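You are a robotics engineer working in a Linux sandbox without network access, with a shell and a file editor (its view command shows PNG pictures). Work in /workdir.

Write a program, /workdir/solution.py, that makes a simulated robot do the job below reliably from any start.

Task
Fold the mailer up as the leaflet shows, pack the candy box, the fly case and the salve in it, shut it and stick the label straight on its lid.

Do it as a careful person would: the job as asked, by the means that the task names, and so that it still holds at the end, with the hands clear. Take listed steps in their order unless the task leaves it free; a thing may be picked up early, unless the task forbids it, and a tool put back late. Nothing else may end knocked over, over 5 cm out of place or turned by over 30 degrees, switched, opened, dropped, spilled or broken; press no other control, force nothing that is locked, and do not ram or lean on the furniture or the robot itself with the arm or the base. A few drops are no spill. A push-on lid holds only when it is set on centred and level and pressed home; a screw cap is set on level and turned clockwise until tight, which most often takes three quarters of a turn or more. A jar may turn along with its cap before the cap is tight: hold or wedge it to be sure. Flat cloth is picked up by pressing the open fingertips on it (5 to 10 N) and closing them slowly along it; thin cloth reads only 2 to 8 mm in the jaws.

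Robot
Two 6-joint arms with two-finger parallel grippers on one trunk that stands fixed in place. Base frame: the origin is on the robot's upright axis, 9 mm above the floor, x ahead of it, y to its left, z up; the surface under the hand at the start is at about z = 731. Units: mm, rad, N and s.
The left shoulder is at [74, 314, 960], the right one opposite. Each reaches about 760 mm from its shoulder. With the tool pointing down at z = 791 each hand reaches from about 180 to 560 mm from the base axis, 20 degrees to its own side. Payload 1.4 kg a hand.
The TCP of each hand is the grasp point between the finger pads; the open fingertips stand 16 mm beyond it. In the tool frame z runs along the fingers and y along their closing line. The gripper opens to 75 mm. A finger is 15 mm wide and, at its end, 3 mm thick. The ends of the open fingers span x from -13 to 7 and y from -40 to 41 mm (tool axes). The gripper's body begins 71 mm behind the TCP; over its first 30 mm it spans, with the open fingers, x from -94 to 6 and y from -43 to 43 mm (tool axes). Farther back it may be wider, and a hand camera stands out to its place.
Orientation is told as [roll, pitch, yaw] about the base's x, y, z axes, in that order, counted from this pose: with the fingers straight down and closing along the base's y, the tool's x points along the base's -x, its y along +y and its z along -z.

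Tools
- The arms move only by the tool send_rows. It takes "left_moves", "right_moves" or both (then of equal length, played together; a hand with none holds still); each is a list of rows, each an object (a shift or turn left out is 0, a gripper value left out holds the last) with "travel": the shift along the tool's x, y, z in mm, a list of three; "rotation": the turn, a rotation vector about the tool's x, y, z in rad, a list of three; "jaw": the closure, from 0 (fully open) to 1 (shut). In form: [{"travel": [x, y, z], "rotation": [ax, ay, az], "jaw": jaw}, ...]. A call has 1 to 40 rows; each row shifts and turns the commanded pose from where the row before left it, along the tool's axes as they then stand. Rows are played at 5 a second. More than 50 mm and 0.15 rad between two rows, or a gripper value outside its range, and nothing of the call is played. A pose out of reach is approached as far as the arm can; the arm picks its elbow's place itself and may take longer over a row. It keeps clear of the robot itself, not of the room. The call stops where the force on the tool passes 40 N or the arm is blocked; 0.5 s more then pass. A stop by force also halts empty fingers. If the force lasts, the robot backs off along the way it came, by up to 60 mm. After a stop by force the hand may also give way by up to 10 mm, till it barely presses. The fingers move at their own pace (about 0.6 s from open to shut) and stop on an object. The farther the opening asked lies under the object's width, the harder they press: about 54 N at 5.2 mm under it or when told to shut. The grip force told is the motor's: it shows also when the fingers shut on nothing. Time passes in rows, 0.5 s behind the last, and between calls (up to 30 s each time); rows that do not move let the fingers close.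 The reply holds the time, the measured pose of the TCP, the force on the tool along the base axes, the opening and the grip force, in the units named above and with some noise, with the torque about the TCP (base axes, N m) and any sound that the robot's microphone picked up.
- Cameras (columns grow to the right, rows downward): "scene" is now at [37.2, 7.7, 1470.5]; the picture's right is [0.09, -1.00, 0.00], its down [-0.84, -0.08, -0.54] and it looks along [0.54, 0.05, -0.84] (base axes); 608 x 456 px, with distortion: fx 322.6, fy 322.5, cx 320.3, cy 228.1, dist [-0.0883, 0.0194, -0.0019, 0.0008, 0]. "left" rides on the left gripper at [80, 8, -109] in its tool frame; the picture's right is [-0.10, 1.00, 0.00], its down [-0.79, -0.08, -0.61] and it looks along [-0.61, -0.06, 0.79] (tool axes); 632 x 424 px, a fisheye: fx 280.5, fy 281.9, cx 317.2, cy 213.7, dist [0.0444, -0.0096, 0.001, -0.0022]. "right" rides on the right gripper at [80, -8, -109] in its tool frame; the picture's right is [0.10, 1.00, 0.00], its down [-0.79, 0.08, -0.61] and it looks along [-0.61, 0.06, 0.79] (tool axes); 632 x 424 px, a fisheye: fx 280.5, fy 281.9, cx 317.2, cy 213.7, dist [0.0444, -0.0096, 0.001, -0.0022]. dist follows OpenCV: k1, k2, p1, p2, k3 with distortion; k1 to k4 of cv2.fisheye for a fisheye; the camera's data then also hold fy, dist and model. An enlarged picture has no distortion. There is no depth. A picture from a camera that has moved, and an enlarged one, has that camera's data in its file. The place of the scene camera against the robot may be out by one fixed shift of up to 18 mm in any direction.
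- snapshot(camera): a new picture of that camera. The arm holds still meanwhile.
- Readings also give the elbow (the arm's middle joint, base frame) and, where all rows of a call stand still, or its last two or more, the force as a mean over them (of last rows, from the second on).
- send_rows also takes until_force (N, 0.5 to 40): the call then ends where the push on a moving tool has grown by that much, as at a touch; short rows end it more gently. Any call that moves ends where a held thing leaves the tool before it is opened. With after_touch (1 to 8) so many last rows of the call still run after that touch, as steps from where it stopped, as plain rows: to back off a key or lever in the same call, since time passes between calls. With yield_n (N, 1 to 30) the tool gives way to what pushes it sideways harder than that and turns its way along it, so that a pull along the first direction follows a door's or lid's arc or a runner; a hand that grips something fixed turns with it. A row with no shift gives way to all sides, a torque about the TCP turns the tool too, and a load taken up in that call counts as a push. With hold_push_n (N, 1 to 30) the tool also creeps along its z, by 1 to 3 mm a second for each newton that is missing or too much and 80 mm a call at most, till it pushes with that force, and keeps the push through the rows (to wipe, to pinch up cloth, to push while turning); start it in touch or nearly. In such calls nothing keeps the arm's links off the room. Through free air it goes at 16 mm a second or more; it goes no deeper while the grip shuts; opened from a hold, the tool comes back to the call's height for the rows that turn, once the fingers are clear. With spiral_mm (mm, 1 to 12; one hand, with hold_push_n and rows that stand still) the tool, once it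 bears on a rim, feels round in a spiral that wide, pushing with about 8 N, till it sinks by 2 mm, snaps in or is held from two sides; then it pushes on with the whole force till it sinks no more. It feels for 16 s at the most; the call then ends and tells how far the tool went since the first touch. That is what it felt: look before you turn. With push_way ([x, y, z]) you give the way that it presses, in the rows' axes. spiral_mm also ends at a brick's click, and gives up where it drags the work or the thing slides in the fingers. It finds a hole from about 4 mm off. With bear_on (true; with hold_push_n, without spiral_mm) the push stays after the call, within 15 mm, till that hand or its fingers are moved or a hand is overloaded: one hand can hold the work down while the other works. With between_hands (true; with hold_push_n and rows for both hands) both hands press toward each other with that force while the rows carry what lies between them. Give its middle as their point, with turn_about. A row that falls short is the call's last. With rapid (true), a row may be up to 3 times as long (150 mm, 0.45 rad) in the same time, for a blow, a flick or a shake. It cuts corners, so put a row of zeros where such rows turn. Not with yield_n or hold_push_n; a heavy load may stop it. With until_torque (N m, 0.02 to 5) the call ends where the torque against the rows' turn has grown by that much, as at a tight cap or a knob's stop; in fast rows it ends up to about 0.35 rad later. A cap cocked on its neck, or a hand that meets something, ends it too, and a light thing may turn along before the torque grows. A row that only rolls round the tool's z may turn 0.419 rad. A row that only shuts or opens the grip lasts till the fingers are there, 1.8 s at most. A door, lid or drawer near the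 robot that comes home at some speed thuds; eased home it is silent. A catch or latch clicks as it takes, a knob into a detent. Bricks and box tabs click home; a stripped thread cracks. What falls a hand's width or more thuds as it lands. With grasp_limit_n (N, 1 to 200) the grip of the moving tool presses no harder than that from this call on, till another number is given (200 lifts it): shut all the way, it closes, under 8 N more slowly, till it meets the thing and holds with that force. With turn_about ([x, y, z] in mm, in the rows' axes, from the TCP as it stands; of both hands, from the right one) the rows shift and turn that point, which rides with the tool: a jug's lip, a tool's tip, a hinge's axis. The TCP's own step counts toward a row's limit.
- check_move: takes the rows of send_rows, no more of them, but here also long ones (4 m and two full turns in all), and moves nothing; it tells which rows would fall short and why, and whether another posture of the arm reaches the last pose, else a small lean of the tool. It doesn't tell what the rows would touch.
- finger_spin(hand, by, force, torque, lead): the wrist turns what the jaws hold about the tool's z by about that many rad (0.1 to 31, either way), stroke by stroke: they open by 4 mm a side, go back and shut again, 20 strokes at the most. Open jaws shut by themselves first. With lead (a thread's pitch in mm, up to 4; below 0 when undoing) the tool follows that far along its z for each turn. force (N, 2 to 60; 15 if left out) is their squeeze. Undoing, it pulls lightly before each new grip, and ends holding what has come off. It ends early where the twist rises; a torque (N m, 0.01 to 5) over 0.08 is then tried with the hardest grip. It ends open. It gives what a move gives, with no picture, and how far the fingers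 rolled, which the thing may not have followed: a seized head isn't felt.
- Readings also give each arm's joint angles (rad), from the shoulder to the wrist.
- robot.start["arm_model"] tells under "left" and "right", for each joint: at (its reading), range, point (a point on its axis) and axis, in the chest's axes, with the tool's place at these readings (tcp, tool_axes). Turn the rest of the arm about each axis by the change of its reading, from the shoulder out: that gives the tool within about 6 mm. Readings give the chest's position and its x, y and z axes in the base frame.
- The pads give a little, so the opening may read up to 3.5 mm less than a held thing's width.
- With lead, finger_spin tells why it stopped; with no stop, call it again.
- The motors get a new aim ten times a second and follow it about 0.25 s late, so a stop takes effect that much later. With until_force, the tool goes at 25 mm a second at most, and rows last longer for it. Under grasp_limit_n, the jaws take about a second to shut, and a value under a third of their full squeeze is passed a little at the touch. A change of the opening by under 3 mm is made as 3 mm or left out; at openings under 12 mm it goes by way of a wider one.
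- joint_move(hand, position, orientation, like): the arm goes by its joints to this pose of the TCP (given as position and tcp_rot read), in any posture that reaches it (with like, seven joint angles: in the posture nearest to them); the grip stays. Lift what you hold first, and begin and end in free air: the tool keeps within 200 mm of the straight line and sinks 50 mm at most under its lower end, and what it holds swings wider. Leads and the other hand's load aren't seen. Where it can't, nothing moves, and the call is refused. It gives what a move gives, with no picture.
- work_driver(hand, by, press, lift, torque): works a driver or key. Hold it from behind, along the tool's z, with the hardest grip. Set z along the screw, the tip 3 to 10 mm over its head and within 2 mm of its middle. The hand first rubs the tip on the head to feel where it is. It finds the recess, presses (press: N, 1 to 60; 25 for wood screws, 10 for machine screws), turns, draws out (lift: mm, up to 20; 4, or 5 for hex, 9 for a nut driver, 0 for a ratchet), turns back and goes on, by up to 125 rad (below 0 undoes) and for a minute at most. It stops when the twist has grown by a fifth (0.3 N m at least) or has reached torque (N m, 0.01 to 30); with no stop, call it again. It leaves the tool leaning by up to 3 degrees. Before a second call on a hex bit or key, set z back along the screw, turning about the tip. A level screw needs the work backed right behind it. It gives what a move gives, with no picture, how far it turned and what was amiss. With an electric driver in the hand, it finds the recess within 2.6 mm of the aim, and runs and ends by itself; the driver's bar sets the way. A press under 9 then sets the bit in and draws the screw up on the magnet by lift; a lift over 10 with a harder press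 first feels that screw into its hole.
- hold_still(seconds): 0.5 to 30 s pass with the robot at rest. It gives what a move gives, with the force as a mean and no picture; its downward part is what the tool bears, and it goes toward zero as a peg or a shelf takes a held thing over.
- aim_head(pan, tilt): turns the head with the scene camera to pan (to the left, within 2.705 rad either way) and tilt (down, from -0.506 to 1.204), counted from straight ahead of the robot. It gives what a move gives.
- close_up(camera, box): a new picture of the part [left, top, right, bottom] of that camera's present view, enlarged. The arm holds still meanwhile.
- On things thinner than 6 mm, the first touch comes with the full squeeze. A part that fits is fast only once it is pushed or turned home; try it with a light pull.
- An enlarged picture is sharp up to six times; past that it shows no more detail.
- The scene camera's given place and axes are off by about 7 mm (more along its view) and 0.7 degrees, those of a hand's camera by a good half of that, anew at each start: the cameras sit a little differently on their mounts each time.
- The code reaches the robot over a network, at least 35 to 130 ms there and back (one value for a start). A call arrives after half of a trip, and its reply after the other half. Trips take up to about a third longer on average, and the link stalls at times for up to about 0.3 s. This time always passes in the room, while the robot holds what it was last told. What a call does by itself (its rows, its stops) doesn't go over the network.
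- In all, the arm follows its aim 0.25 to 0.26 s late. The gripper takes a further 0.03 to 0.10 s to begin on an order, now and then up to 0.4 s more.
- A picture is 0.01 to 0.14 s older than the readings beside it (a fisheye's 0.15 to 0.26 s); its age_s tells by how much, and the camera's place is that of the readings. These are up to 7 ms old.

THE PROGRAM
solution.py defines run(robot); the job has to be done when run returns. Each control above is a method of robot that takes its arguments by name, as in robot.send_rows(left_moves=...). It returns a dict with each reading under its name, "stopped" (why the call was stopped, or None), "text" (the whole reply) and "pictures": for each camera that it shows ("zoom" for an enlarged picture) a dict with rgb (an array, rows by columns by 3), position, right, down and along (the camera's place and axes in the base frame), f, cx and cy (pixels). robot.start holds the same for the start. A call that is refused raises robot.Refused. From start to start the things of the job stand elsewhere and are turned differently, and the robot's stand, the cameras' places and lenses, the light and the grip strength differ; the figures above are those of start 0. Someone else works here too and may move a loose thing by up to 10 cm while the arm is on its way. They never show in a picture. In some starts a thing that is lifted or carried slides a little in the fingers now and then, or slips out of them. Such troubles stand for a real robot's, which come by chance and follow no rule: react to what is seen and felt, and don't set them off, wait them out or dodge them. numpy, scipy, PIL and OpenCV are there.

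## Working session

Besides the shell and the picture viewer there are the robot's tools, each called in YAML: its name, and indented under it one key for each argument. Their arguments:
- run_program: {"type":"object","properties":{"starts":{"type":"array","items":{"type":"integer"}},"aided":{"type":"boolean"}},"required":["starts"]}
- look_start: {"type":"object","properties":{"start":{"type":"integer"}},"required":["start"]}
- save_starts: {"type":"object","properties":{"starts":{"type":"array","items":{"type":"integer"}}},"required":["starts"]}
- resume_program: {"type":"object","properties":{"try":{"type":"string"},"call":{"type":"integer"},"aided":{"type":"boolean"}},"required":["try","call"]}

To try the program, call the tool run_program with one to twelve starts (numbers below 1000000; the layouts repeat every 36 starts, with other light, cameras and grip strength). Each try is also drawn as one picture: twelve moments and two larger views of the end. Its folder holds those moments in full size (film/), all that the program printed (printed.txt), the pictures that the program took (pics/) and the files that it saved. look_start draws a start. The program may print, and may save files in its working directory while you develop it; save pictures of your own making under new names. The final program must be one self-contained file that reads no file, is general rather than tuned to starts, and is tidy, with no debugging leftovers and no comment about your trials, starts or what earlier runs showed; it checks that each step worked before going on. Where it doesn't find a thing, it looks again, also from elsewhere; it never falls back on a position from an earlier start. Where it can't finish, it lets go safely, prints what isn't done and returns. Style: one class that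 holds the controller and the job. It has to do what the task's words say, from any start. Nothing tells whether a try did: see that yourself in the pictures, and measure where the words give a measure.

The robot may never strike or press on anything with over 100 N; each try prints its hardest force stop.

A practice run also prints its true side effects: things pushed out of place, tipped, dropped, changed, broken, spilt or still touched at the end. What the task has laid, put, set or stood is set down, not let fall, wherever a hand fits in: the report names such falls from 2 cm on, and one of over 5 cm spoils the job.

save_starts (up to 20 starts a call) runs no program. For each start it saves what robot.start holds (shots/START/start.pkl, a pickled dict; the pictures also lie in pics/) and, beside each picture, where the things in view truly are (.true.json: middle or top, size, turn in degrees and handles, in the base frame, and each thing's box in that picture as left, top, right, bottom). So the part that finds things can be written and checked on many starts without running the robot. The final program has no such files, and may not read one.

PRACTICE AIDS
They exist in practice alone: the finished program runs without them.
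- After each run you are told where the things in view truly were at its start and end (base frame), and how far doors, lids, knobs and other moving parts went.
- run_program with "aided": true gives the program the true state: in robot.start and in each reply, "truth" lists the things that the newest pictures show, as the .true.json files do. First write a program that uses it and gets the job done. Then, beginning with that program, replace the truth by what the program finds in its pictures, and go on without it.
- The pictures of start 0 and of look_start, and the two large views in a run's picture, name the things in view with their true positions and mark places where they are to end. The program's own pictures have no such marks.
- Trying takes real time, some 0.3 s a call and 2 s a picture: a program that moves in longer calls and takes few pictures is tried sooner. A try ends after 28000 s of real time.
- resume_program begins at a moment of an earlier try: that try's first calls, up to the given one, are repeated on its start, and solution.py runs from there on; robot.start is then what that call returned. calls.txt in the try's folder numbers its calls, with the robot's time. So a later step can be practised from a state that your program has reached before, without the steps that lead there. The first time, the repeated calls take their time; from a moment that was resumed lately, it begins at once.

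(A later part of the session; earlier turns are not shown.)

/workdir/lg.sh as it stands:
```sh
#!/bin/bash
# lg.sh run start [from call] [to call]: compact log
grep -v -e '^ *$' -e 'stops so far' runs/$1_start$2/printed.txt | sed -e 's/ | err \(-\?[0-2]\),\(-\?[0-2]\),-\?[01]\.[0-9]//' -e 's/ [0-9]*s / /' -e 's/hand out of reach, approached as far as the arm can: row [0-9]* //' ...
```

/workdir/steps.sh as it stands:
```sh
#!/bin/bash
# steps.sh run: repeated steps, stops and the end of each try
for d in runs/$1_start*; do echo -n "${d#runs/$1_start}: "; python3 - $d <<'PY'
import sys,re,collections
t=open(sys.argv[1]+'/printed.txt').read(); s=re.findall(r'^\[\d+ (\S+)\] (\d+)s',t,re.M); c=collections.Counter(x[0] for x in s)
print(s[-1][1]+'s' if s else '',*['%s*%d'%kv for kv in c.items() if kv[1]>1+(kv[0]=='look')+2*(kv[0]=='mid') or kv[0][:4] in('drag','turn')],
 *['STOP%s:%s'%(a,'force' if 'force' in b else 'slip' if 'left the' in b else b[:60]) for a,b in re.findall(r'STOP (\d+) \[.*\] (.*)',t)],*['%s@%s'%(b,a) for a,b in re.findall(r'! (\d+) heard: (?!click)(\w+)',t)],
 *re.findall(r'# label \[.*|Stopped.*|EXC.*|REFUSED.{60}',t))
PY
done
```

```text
truly, at the end (base frame, mm): mailer middle [470.0, 37.0, 735.0], turned -82.0 degrees; candy box middle [480.0, 9.0, 745.0], turned -86.0 degrees; fly case middle [477.0, 36.0, 762.0], turned 97.0 degrees; label middle [472.0, 13.0, 792.0], turned -82.0 degrees; mailer left wall top middle [457.0, 126.0, 793.0], turned to 84.6 degrees (shut 90.0, open 0.0); mailer left front ear middle [428.0, 122.0, 763.0], turned to 89.4 degrees (shut 90.0, open 0.0); mailer left outer wall middle [456.0, 129.0, 764.0], turned to 89.5 degrees (shut 90.0, open 0.0); mailer left inner wall middle [457.0, 122.0, 765.0], turned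 to 94.7 degrees (shut 90.0, open 0.0); mailer left lid wing middle [459.0, 116.0, 770.0], turned to 96.2 degrees (shut 90.0, open 0.0)
truly, parts that move: mailer left inner wall turns from 90 (shut) to 0 (open) degrees: -0 at the start, -5.4 to 132.2 on the way, 94.7 at the end; mailer left wall top turns from 90 (shut) to 0 (open) degrees: -0 at the start, -0 to 94 on the way, 84.6 at the end; mailer left outer wall turns from 90 (shut) to 0 (open) degrees: -0 at the start, -0 to 90.5 on the way, 89.5 at the end; mailer left front ear turns from 90 (shut) to 0 (open) degrees: -0 at the start, -28 to 155.8 on the way, 89.4 at the end; mailer left back ear turns from 90 (shut) to 0 (open) degrees: 0 at the start, -22.7 to 154.2 on the way, 89.5 at the end; mailer left lid wing turns from 90 (shut) to 0 (open) degrees: 0 at the start, -0.6 to 163.4 on the way, 96.2 at the end; mailer right front ear turns from 90 (shut) to 0 (open) degrees: -0 at the start, -28 to 163.2 on the way, 89.4 at the end; mailer front wall turns from 90 (shut) to 0 (open) degrees: -0 at the start, -0 to 147 on the way, 89.3 at the end

start 49: the program ran to its end; ended at 1450 s after 836 calls; force stops 0; side effects: none; picture: runs/094_start49/film.png
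truly, at the start (base frame, mm): mailer middle [385.0, 66.0, 732.0], turned -61.0 degrees; candy box middle [485.0, 464.0, 739.0], turned -112.0 degrees; mailer inside top [388.0, 68.0, 734.0], turned -61.0 degrees; fly case middle [376.0, 481.0, 739.0], turned -34.0 degrees; salve middle [328.0, 358.0, 739.0], turned 35.0 degrees; label middle [622.0, -206.0, 806.0], turned -53.0 degrees; mailer left inner wall middle [294.0, 229.0, 732.0], turned to -0.0 degrees (shut 90.0, open 0.0); mailer left wall top middle [309.0, 202.0, 732.0], turned to -0.0 degrees (shut 90.0, open 0.0); mailer left outer wall middle [325.0, 173.0, 732.0], turned to -0.0 degrees (shut 90.0, open 0.0); mailer left back ear middle [399.0, 203.0, 732.0], turned to 0.0 degrees (shut 90.0, open 0.0); mailer left front ear middle [261.0, 126.0, 732.0], turned to -0.0 degrees (shut 90.0, open 0.0); mailer left lid wing middle [474.0, 234.0, 732.0], turned to 0.0 degrees (shut 90.0, open 0.0); mailer back wall middle [455.0, 106.0, 732.0], turned to -0.0 degrees (shut 90.0, open 0.0); mailer front wall middle [315.0, 27.0, 732.0], turned to 0.0 degrees (shut 90.0, open 0.0); mailer lid middle [524.0, 144.0, 732.0], turned to -0.0 degrees (shut 90.0, open 0.0); mailer right front ear middle [371.0, -70.0, 732.0], turned to -0.0 degrees (shut 90.0, open 0.0)
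truly, at the end (base frame, mm): mailer middle [415.0, 39.0, 732.0], turned -88.0 degrees; candy box middle [427.0, 15.0, 742.0], turned 93.0 degrees; fly case middle [421.0, 36.0, 759.0], turned -87.0 degrees; label middle [421.0, 20.0, 790.0], turned -89.0 degrees; mailer left wall top middle [412.0, 129.0, 790.0], turned to 86.3 degrees (shut 90.0, open 0.0); mailer left front ear middle [383.0, 128.0, 760.0], turned to 89.4 degrees (shut 90.0, open 0.0); mailer left outer wall middle [412.0, 132.0, 761.0], turned to 89.5 degrees (shut 90.0, open 0.0); mailer left inner wall middle [412.0, 125.0, 762.0], turned to 93.0 degrees (shut 90.0, open 0.0); mailer left lid wing middle [414.0, 119.0, 767.0], turned to 94.5 degrees (shut 90.0, open 0.0); mailer right wall top middle [419.0, -52.0, 790.0], turned to 89.2 degrees (shut 90.0, open 0.0); mailer right front ear middle [389.0, -53.0, 760.0], turned to 89.4 degrees (shut 90.0, open 0.0)
truly, parts that move: mailer left inner wall turns from 90 (shut) to 0 (open) degrees: -0 at the start, -4.8 to 135.5 on the way, 93 at the end; mailer left wall top turns from 90 (shut) to 0 (open) degrees: -0 at the start, -0 to 94.8 on the way, 86.3 at the end; mailer left outer wall turns from 90 (shut) to 0 (open) degrees: -0 at the start, -0 to 90.5 on the way, 89.5 at the end; mailer left back ear turns from 90 (shut) to 0 (open) degrees: 0 at the start, -14.6 to 154.7 on the way, 89.5 at the end; mailer left front ear turns from 90 (shut) to 0 (open) degrees: -0 at the start, -31.7 to 156.6 on the way, 89.4 at the end; mailer left lid wing turns from 90 (shut) to 0 (open) degrees: 0 at the start, -0.8 to 160.6 on the way, 94.5 at the end; mailer back wall turns from 90 (shut) to 0 (open) degrees: -0 at the start, -0.1 to 149.9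 on the way, 91.2 at the end; mailer front wall turns from 90 (shut) to 0 (open) degrees: 0 at the start, 0 to 147.9 on the way, 89.3 at the end

start 51: the program ran to its end; ended at 1426 s after 785 calls; force stops 0; side effects: none; picture: runs/094_start51/film.png
truly, at the start (base frame, mm): mailer middle [463.0, 20.0, 742.0], turned -108.0 degrees; candy box middle [434.0, 415.0, 749.0], turned 169.0 degrees; mailer inside top [467.0, 19.0, 743.0], turned -108.0 degrees; fly case middle [387.0, 235.0, 749.0], turned 173.0 degrees; salve middle [477.0, 297.0, 749.0], turned 90.0 degrees; label middle [585.0, -271.0, 816.0], turned -93.0 degrees; mailer right front ear middle [353.0, -63.0, 742.0], turned to -0.0 degrees (shut 90.0, open 0.0); mailer front wall middle [386.0, 44.0, 742.0], turned to 0.0 degrees (shut 90.0, open 0.0); mailer right outer wall middle [425.0, -97.0, 742.0], turned to -0.0 degrees (shut 90.0, open 0.0); mailer right wall top middle [416.0, -128.0, 742.0], turned to -0.0 degrees (shut 90.0, open 0.0); mailer right inner wall middle [406.0, -157.0, 742.0], turned to -0.0 degrees (shut 90.0, open 0.0); mailer right back ear middle [504.0, -111.0, 742.0], turned to 0.0 degrees (shut 90.0, open 0.0); mailer left front ear middle [422.0, 151.0, 742.0], turned to -0.0 degrees (shut 90.0, open 0.0); mailer back wall middle [540.0, -5.0, 742.0], turned to -0.0 degrees (shut 90.0, open 0.0); mailer left outer wall middle [500.0, 137.0, 742.0], turned to -0.0 degrees (shut 90.0, open 0.0); mailer right lid wing middle [583.0, -127.0, 742.0], turned to 0.0 degrees (shut 90.0, open 0.0)
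truly, at the end (base frame, mm): mailer middle [429.0, 40.0, 742.0], turned -93.0 degrees; candy box middle [437.0, 13.0, 752.0], turned 88.0 degrees; fly case middle [434.0, 37.0, 769.0], turned 89.0 degrees; label middle [432.0, 17.0, 799.0], turned -93.0 degrees; mailer left wall top middle [434.0, 130.0, 800.0], turned to 85.0 degrees (shut 90.0, open 0.0); mailer left front ear middle [405.0, 132.0, 770.0], turned to 89.4 degrees (shut 90.0, open 0.0); mailer left outer wall middle [435.0, 133.0, 771.0], turned to 89.5 degrees (shut 90.0, open 0.0); mailer left inner wall middle [434.0, 126.0, 772.0], turned to 94.2 degrees (shut 90.0, open 0.0); mailer left lid wing middle [435.0, 120.0, 776.0], turned to 94.6 degrees (shut 90.0, open 0.0); mailer front wall middle [378.0, 43.0, 771.0], turned to 89.3 degrees (shut 90.0, open 0.0); mailer tuck flap middle [381.0, 43.0, 770.0], turned to 88.0 degrees (shut 90.0, open 0.0); mailer right wall top middle [424.0, -50.0, 800.0], turned to 87.3 degrees (shut 90.0, open 0.0)
truly, parts that move: mailer right front ear turns from 90 (shut) to 0 (open) degrees: -0 at the start, -64.7 to 158.8 on the way, 89.4 at the end; mailer front wall turns from 90 (shut) to 0 (open) degrees: 0 at the start, 0 to 156.9 on the way, 89.3 at the end; mailer right outer wall turns from 90 (shut) to 0 (open) degrees: -0 at the start, -0 to 90.5 on the way, 89.5 at the end; mailer right wall top turns from 90 (shut) to 0 (open) degrees: -0 at the start, -0 to 94.3 on the way, 87.3 at the end; mailer right inner wall turns from 90 (shut) to 0 (open) degrees: -0 at the start, -0 to 128.1 on the way, 92 at the end; mailer right back ear turns from 90 (shut) to 0 (open) degrees: 0 at the start, -34.9 to 171.8 on the way, 89.5 at the end; mailer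 left front ear turns from 90 (shut) to 0 (open) degrees: -0 at the start, -64.7 to 156.5 on the way, 89.4 at the end; mailer back wall turns from 90 (shut) to 0 (open) degrees: -0 at the start, -0.1 to 149.9 on the way, 91.2 at the end

start 60: the program ran to its end; ended at 1513 s after 854 calls; force stops 1, the hardest at 40 N; side effects: none; picture: runs/094_start60/film.png
truly, at the start (base frame, mm): mailer middle [486.0, -141.0, 745.0], turned 122.0 degrees; candy box middle [474.0, 316.0, 752.0], turned 177.0 degrees; mailer inside top [483.0, -143.0, 746.0], turned 122.0 degrees; fly case middle [572.0, 164.0, 752.0], turned -65.0 degrees; salve middle [572.0, 287.0, 752.0], turned 165.0 degrees; label middle [425.0, -437.0, 819.0], turned -78.0 degrees; mailer right inner wall middle [389.0, 17.0, 745.0], turned to -0.0 degrees (shut 90.0, open 0.0); label feeder middle [470.0, -427.0, 781.0], turned -78.0 degrees; mailer right wall top middle [405.0, -10.0, 745.0], turned to -0.0 degrees (shut 90.0, open 0.0); mailer tuck flap middle [286.0, -264.0, 745.0], turned to -0.0 degrees (shut 90.0, open 0.0); mailer right outer wall middle [422.0, -37.0, 745.0], turned to -0.0 degrees (shut 90.0, open 0.0); mailer left lid wing middle [404.0, -313.0, 745.0], turned to 0.0 degrees (shut 90.0, open 0.0); mailer right back ear middle [360.0, -87.0, 745.0], turned to 0.0 degrees (shut 90.0, open 0.0); mailer right front ear middle [495.0, -4.0, 745.0], turned to -0.0 degrees (shut 90.0, open 0.0); mailer lid middle [350.0, -225.0, 745.0], turned to -0.0 degrees (shut 90.0, open 0.0); mailer right lid wing middle [296.0, -137.0, 745.0], turned to 0.0 degrees (shut 90.0, open 0.0)
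truly, at the end (base frame, mm): mailer middle [444.0, 32.0, 745.0], turned -90.0 degrees; candy box middle [457.0, 4.0, 755.0], turned 90.0 degrees; fly case middle [447.0, 39.0, 772.0], turned -88.0 degrees; salve middle [453.0, 80.0, 755.0], turned 120.0 degrees; label middle [443.0, 10.0, 802.0], turned -89.0 degrees; label feeder middle [470.0, -427.0, 781.0], turned -78.0 degrees; mailer left wall top middle [443.0, 122.0, 803.0], turned to 83.2 degrees (shut 90.0, open 0.0); mailer left front ear middle [414.0, 121.0, 773.0], turned to 89.4 degrees (shut 90.0, open 0.0); mailer left outer wall middle [443.0, 125.0, 774.0], turned to 89.6 degrees (shut 90.0, open 0.0); mailer left inner wall middle [443.0, 118.0, 775.0], turned to 96.0 degrees (shut 90.0, open 0.0); mailer left lid wing middle [444.0, 111.0, 780.0], turned to 97.2 degrees (shut 90.0, open 0.0); mailer right wall top middle [445.0, -59.0, 803.0], turned to 88.2 degrees (shut 90.0, open 0.0); mailer right front ear middle [415.0, -59.0, 773.0], turned to 89.4 degrees (shut 90.0, open 0.0)
truly, parts that move: mailer right inner wall turns from 90 (shut) to 0 (open) degrees: -0 at the start, -0.4 to 125.7 on the way, 91.1 at the end; mailer right wall top turns from 90 (shut) to 0 (open) degrees: -0 at the start, -0.2 to 95.1 on the way, 88.2 at the end; mailer tuck flap turns from 90 (shut) to 0 (open) degrees: -0 at the start, -0 to 116.1 on the way, 88 at the end; mailer right outer wall turns from 90 (shut) to 0 (open) degrees: -0 at the start, -0 to 90.5 on the way, 89.5 at the end; mailer left lid wing turns from 90 (shut) to 0 (open) degrees: 0 at the start, -1.2 to 165.1 on the way, 97.2 at the end; mailer right back ear turns from 90 (shut) to 0 (open) degrees: 0 at the start, -33.5 to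 169.5 on the way, 89.5 at the end; mailer right front ear turns from 90 (shut) to 0 (open) degrees: -0 at the start, -56.2 to 161.4 on the way, 89.4 at the end; mailer lid turns from 90 (shut) to 0 (open) degrees: -0 at the start, -3.5 to 91.5 on the way, 91.5 at the end

start 62: the program ran to its end; ended at 1532 s after 854 calls; force stops 1, the hardest at 40 N; side effects: none; picture: runs/094_start62/film.png
truly, at the start (base frame, mm): mailer middle [377.0, 163.0, 745.0], turned -93.0 degrees; candy box middle [338.0, 628.0, 752.0], turned 91.0 degrees; mailer inside top [381.0, 163.0, 747.0], turned -93.0 degrees; fly case middle [291.0, 487.0, 752.0], turned -102.0 degrees; salve middle [198.0, 473.0, 752.0], turned -144.0 degrees; label middle [434.0, -160.0, 819.0], turned -63.0 degrees; mailer right front ear middle [292.0, 55.0, 745.0], turned to -0.0 degrees (shut 90.0, open 0.0); mailer left front ear middle [304.0, 279.0, 745.0], turned to -0.0 degrees (shut 90.0, open 0.0); mailer right wall top middle [368.0, 8.0, 745.0], turned to -0.0 degrees (shut 90.0, open 0.0); mailer left wall top middle [385.0, 317.0, 745.0], turned to -0.0 degrees (shut 90.0, open 0.0); mailer right inner wall middle [367.0, -23.0, 745.0], turned to -0.0 degrees (shut 90.0, open 0.0); mailer left inner wall middle [387.0, 349.0, 745.0], turned to -0.0 degrees (shut 90.0, open 0.0); mailer right outer wall middle [370.0, 40.0, 745.0], turned to -0.0 degrees (shut 90.0, open 0.0); mailer left outer wall middle [384.0, 285.0, 745.0], turned to -0.0 degrees (shut 90.0, open 0.0); mailer front wall middle [297.0, 167.0, 745.0], turned to 0.0 degrees (shut 90.0, open 0.0); mailer left back ear middle [462.0, 271.0, 745.0], turned to 0.0 degrees (shut 90.0,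 open 0.0)
truly, at the end (base frame, mm): mailer middle [449.0, 71.0, 745.0], turned -92.0 degrees; fly case middle [453.0, 71.0, 772.0], turned 91.0 degrees; label middle [447.0, 48.0, 803.0], turned -91.0 degrees; mailer left wall top middle [451.0, 161.0, 804.0], turned to 78.5 degrees (shut 90.0, open 0.0); mailer left front ear middle [422.0, 162.0, 773.0], turned to 89.5 degrees (shut 90.0, open 0.0); mailer left outer wall middle [451.0, 164.0, 774.0], turned to 89.6 degrees (shut 90.0, open 0.0); mailer leaflet middle [534.0, 611.0, 876.0], turned -81.0 degrees; mailer left inner wall middle [451.0, 157.0, 776.0], turned to 100.6 degrees (shut 90.0, open 0.0); mailer left lid wing middle [452.0, 151.0, 780.0], turned to 95.4 degrees (shut 90.0, open 0.0); label feeder middle [476.0, -140.0, 781.0], turned -63.0 degrees; mailer front wall middle [397.0, 72.0, 774.0], turned to 89.3 degrees (shut 90.0, open 0.0); mailer tuck flap middle [400.0, 72.0, 773.0], turned to 88.1 degrees (shut 90.0, open 0.0); mailer lid middle [449.0, 71.0, 801.0], turned to 91.5 degrees (shut 90.0, open 0.0)
truly, parts that move: mailer right front ear turns from 90 (shut) to 0 (open) degrees: -0 at the start, -25.1 to 162.8 on the way, 89.4 at the end; mailer left front ear turns from 90 (shut) to 0 (open) degrees: -0 at the start, -25.1 to 155 on the way, 89.5 at the end; mailer right wall top turns from 90 (shut) to 0 (open) degrees: -0 at the start, -0.2 to 93.8 on the way, 88.8 at the end; mailer left wall top turns from 90 (shut) to 0 (open) degrees: -0 at the start, -0 to 93.5 on the way, 78.5 at the end; mailer right inner wall turns from 90 (shut) to 0 (open) degrees: -0 at the start, -1.8 to 123.3 on the way, 90.5 at the end; mailer left inner wall turns from 90 (shut)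 to 0 (open) degrees: -0 at the start, -0 to 132.7 on the way, 100.6 at the end; mailer right outer wall turns from 90 (shut) to 0 (open) degrees: -0 at the start, -0 to 90.5 on the way, 89.5 at the end; mailer left outer wall turns from 90 (shut) to 0 (open) degrees: -0 at the start, -0 to 90.5 on the way, 89.6 at the end

start 36: the program ran to its end; ended at 1372 s after 775 calls; force stops 0; side effects: none; picture: runs/094_start36/film.png
truly, at the start (base frame, mm): mailer middle [456.0, 27.0, 743.0], turned -88.0 degrees; candy box middle [550.0, 343.0, 750.0], turned -52.0 degrees; mailer inside top [460.0, 27.0, 745.0], turned -88.0 degrees; fly case middle [601.0, 231.0, 750.0], turned 12.0 degrees; salve middle [554.0, 446.0, 750.0], turned 72.0 degrees; label middle [427.0, -286.0, 817.0], turned -68.0 degrees; label feeder middle [470.0, -269.0, 779.0], turned -68.0 degrees; mailer right inner wall middle [463.0, -159.0, 743.0], turned to -0.0 degrees (shut 90.0, open 0.0); mailer right wall top middle [462.0, -128.0, 743.0], turned to -0.0 degrees (shut 90.0, open 0.0); mailer right front ear middle [381.0, -88.0, 743.0], turned to -0.0 degrees (shut 90.0, open 0.0); mailer right outer wall middle [461.0, -95.0, 743.0], turned to -0.0 degrees (shut 90.0, open 0.0)
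truly, at the end (base frame, mm): mailer middle [429.0, 83.0, 743.0], turned -89.0 degrees; candy box middle [441.0, 60.0, 753.0], turned -88.0 degrees; mailer inside top [433.0, 83.0, 745.0], turned -89.0 degrees; fly case middle [433.0, 81.0, 770.0], turned -88.0 degrees; salve middle [438.0, 129.0, 753.0], turned 14.0 degrees; label middle [427.0, 61.0, 800.0], turned -88.0 degrees; label feeder middle [470.0, -269.0, 779.0], turned -68.0 degrees; mailer left wall top middle [427.0, 173.0, 802.0], turned to 83.0 degrees (shut 90.0, open 0.0); mailer left front ear middle [398.0, 172.0, 771.0], turned to 89.4 degrees (shut 90.0, open 0.0); mailer left outer wall middle [427.0, 176.0, 772.0], turned to 89.6 degrees (shut 90.0, open 0.0); mailer left inner wall middle [427.0, 169.0, 774.0], turned to 96.3 degrees (shut 90.0, open 0.0); mailer left lid wing middle [429.0, 163.0, 778.0], turned to 95.5 degrees (shut 90.0, open 0.0); mailer front wall middle [378.0, 82.0, 772.0], turned to 89.3 degrees (shut 90.0, open 0.0); mailer tuck flap middle [381.0, 82.0, 771.0], turned to 88.1 degrees (shut 90.0, open 0.0); mailer lid middle [430.0, 83.0, 799.0], turned to 91.5 degrees (shut 90.0, open 0.0)
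truly, parts that move: mailer right inner wall turns from 90 (shut) to 0 (open) degrees: -0 at the start, -0 to 126.3 on the way, 91.7 at the end; mailer right wall top turns from 90 (shut) to 0 (open) degrees: -0 at the start, -0 to 94.4 on the way, 87.6 at the end; mailer right front ear turns from 90 (shut) to 0 (open) degrees: -0 at the start, -41 to 163.2 on the way, 89.4 at the end; mailer right outer wall turns from 90 (shut) to 0 (open) degrees: -0 at the start, -0 to 90.5 on the way, 89.5 at the end; mailer left inner wall turns from 90 (shut) to 0 (open) degrees: -0 at the start, -0 to 124.4 on the way, 96.3 at the end; mailer left front ear turns from 90 (shut) to 0 (open) degrees: -0 at the start, -41 to 154.9 on the way, 89.4 at the end; mailer left wall top turns from 90 (shut) to 0 (open) degrees: -0 at the start, -0 to 94.4 on the way, 83 at the end; mailer left outer wall turns from 90 (shut) to 0 (open) degrees: -0 at the start, -0 to 90.5 on the way, 89.6 at the end
```

```bash
cd /workdir && ./steps.sh 094; ./lg.sh 094 58
```

```text
36: 1372s crease_wall_1*2 shift*4 drag_f*1 STOP123:slip # label [ -6.6 -22.5  60. ] 1.3
38: 1414s drag_f*1 slide*6 shift*3 raise_inner_r*2 drag_c*1 STOP381:slip STOP444:force # label [ -3.7 -22.6  60. ] -0.9
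42: 1373s drag_s*1 drag_f*1 slide*2 shift*2 drag_c*1 STOP361:slip # label [ -2.4 -23.4  60. ] -0.6
47: 1332s drag_c*1 slide*2 shift*2 pack_f*2 turn_box_2*1 STOP290:force STOP491:slip STOP583:slip # label [ -4.7 -23.2  60. ] -0.2
49: 1450s slide*3 crease_top_r*2 seat_tab_r*2 drag_c*1 STOP517:slip STOP574:slip # label [  1.5 -19.2  60. ] -0.7
51: 1426s drag_f*1 slide*3 crease_wall_1*2 STOP360:slip STOP530:slip # label [  1.7 -23.   60. ] 0.4
58: 224s slide*8 STOP186:force STOP188:stopped in row 3 (right hand): the arm was blocked (hand on  Stopped, as a move was cut short: stopped in row 3 (right hand): the arm was blocked (hand on something outside); the commanded pose is now the measured one. Not done: laying the blank ready, folding it up, packing, shutting the lid, sticking the label on.
60: 1513s drag_f*1 slide*9 shift*4 STOP209:force STOP416:slip STOP579:slip # label [ -3.2 -22.   60. ] 0.7
62: 1532s slide*6 fold_ear_l_1*2 shift*7 raise_inner_r*2 drag_s*1 shut_lid*2 STOP377:slip STOP755:force # label [ -3.7 -23.5  60. ] 0.5
64: 1614s look*3 slide*13 fold_ear_l_1*2 shift*5 pack_s*3 drag_s*1 drag_f*1 STOP489:slip # label [ -0.5 -24.9  60. ] -0.1
84: 1421s slide*7 shift*2 drag_c*1 # label [  0.3 -25.2  60. ] 4.1
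92: 1520s drag_c*1 slide*10 shift*5 drag_s*1 STOP431:slip # label [  0.8 -21.6  60. ] 1.5
[39 look] at 419,77,-156
  # left cal 10 [-0.6 -0.4  0.7 -0.9] 0.49 0.2
[71 look] at 419,77,-156
  # right cal 10 [-0.6 -0.5  1.2 -0.3] 0.60 0.0
  # recentre [-12.1  -1.4 -22.4] [ -8.   -2.  -16.8]
  ! 86 right (row 1: the arm would meet the robot's body; short by 8.0 mm and 0.017 rad)
  ! 87 right (row 1: the arm would meet the robot's body; short by 10.0 mm and 0.017 rad)
  ! 88 right (row 1: the arm would meet the robot's body; short by 11.0 mm and 0.035 rad)
[93 slide] at 401,47,-156
  ! 99 right (row 1: the arm would meet the robot's body; short by 19.0 mm and 0.052 rad)
  ! 100 right (row 1: the arm would meet the robot's body; short by 18.0 mm and 0.052 rad)
[105 slide] at 398,40,-156
  ! 111 right (row 1: the arm would meet the robot's body; short by 8.0 mm and 0.017 rad)
  ! 112 right (row 1: the arm would meet the robot's body; short by 15.0 mm and 0.052 rad)
[117 slide] at 397,37,-156
  ! 123 left (row 4: the arm would meet the robot's body; short by 5.0 mm and 0.0 rad)
  ! 124 left (row 1: the arm would meet the robot's body; short by 7.0 mm and 0.035 rad)
[129 slide] at 385,48,-121
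[139 slide] at 342,61,-88
  ! 140 right (row 16: the arm would meet the robot's body; short by 7.0 mm and 0.0 rad)
  ! 141 right (row 1: the arm would meet the robot's body; short by 8.0 mm and 0.017 rad)
  ! 142 right (row 1: the arm would meet the robot's body; short by 8.0 mm and 0.017 rad)
  ! 143 right (row 1: the arm would meet the robot's body; short by 7.0 mm and 0.017 rad)
[154 slide] at 293,58,-72
  ! 155 right (row 17: the arm would meet the robot's body; short by 9.0 mm and 0.0 rad)
  ! 156 right (row 1: the arm would meet the robot's body; short by 8.0 mm and 0.017 rad)
  ! 157 right (row 1: the arm would meet the robot's body; short by 6.0 mm and 0.017 rad)
  ! 158 right (row 1: the arm would meet the robot's body; short by 7.0 mm and 0.017 rad)
[169 slide] at 292,60,-71
  ! 171 right (row 2: the arm would meet the robot's body; short by 4.0 mm and 0.0 rad)
  ! 172 right (row 1: the arm would meet the robot's body; short by 7.0 mm and 0.017 rad)
[183 slide] at 293,61,-70
  STOP 186 ['slide:1402', 'rub:892', 'move:736', 'play:1856'] stopped in row 2 (right hand): the force on the tool passed its limit at 42 N (the readings are from after t
  STOP 188 ['attempt:1099', 'let_go:814', 'move:736', 'play:1856'] stopped in row 3 (right hand): the arm was blocked (hand on something outside); the commanded pose is n
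Stopped, as a move was cut short: stopped in row 3 (right hand): the arm was blocked (hand on something outside); the commanded pose is now the measured one. Not done: la
```

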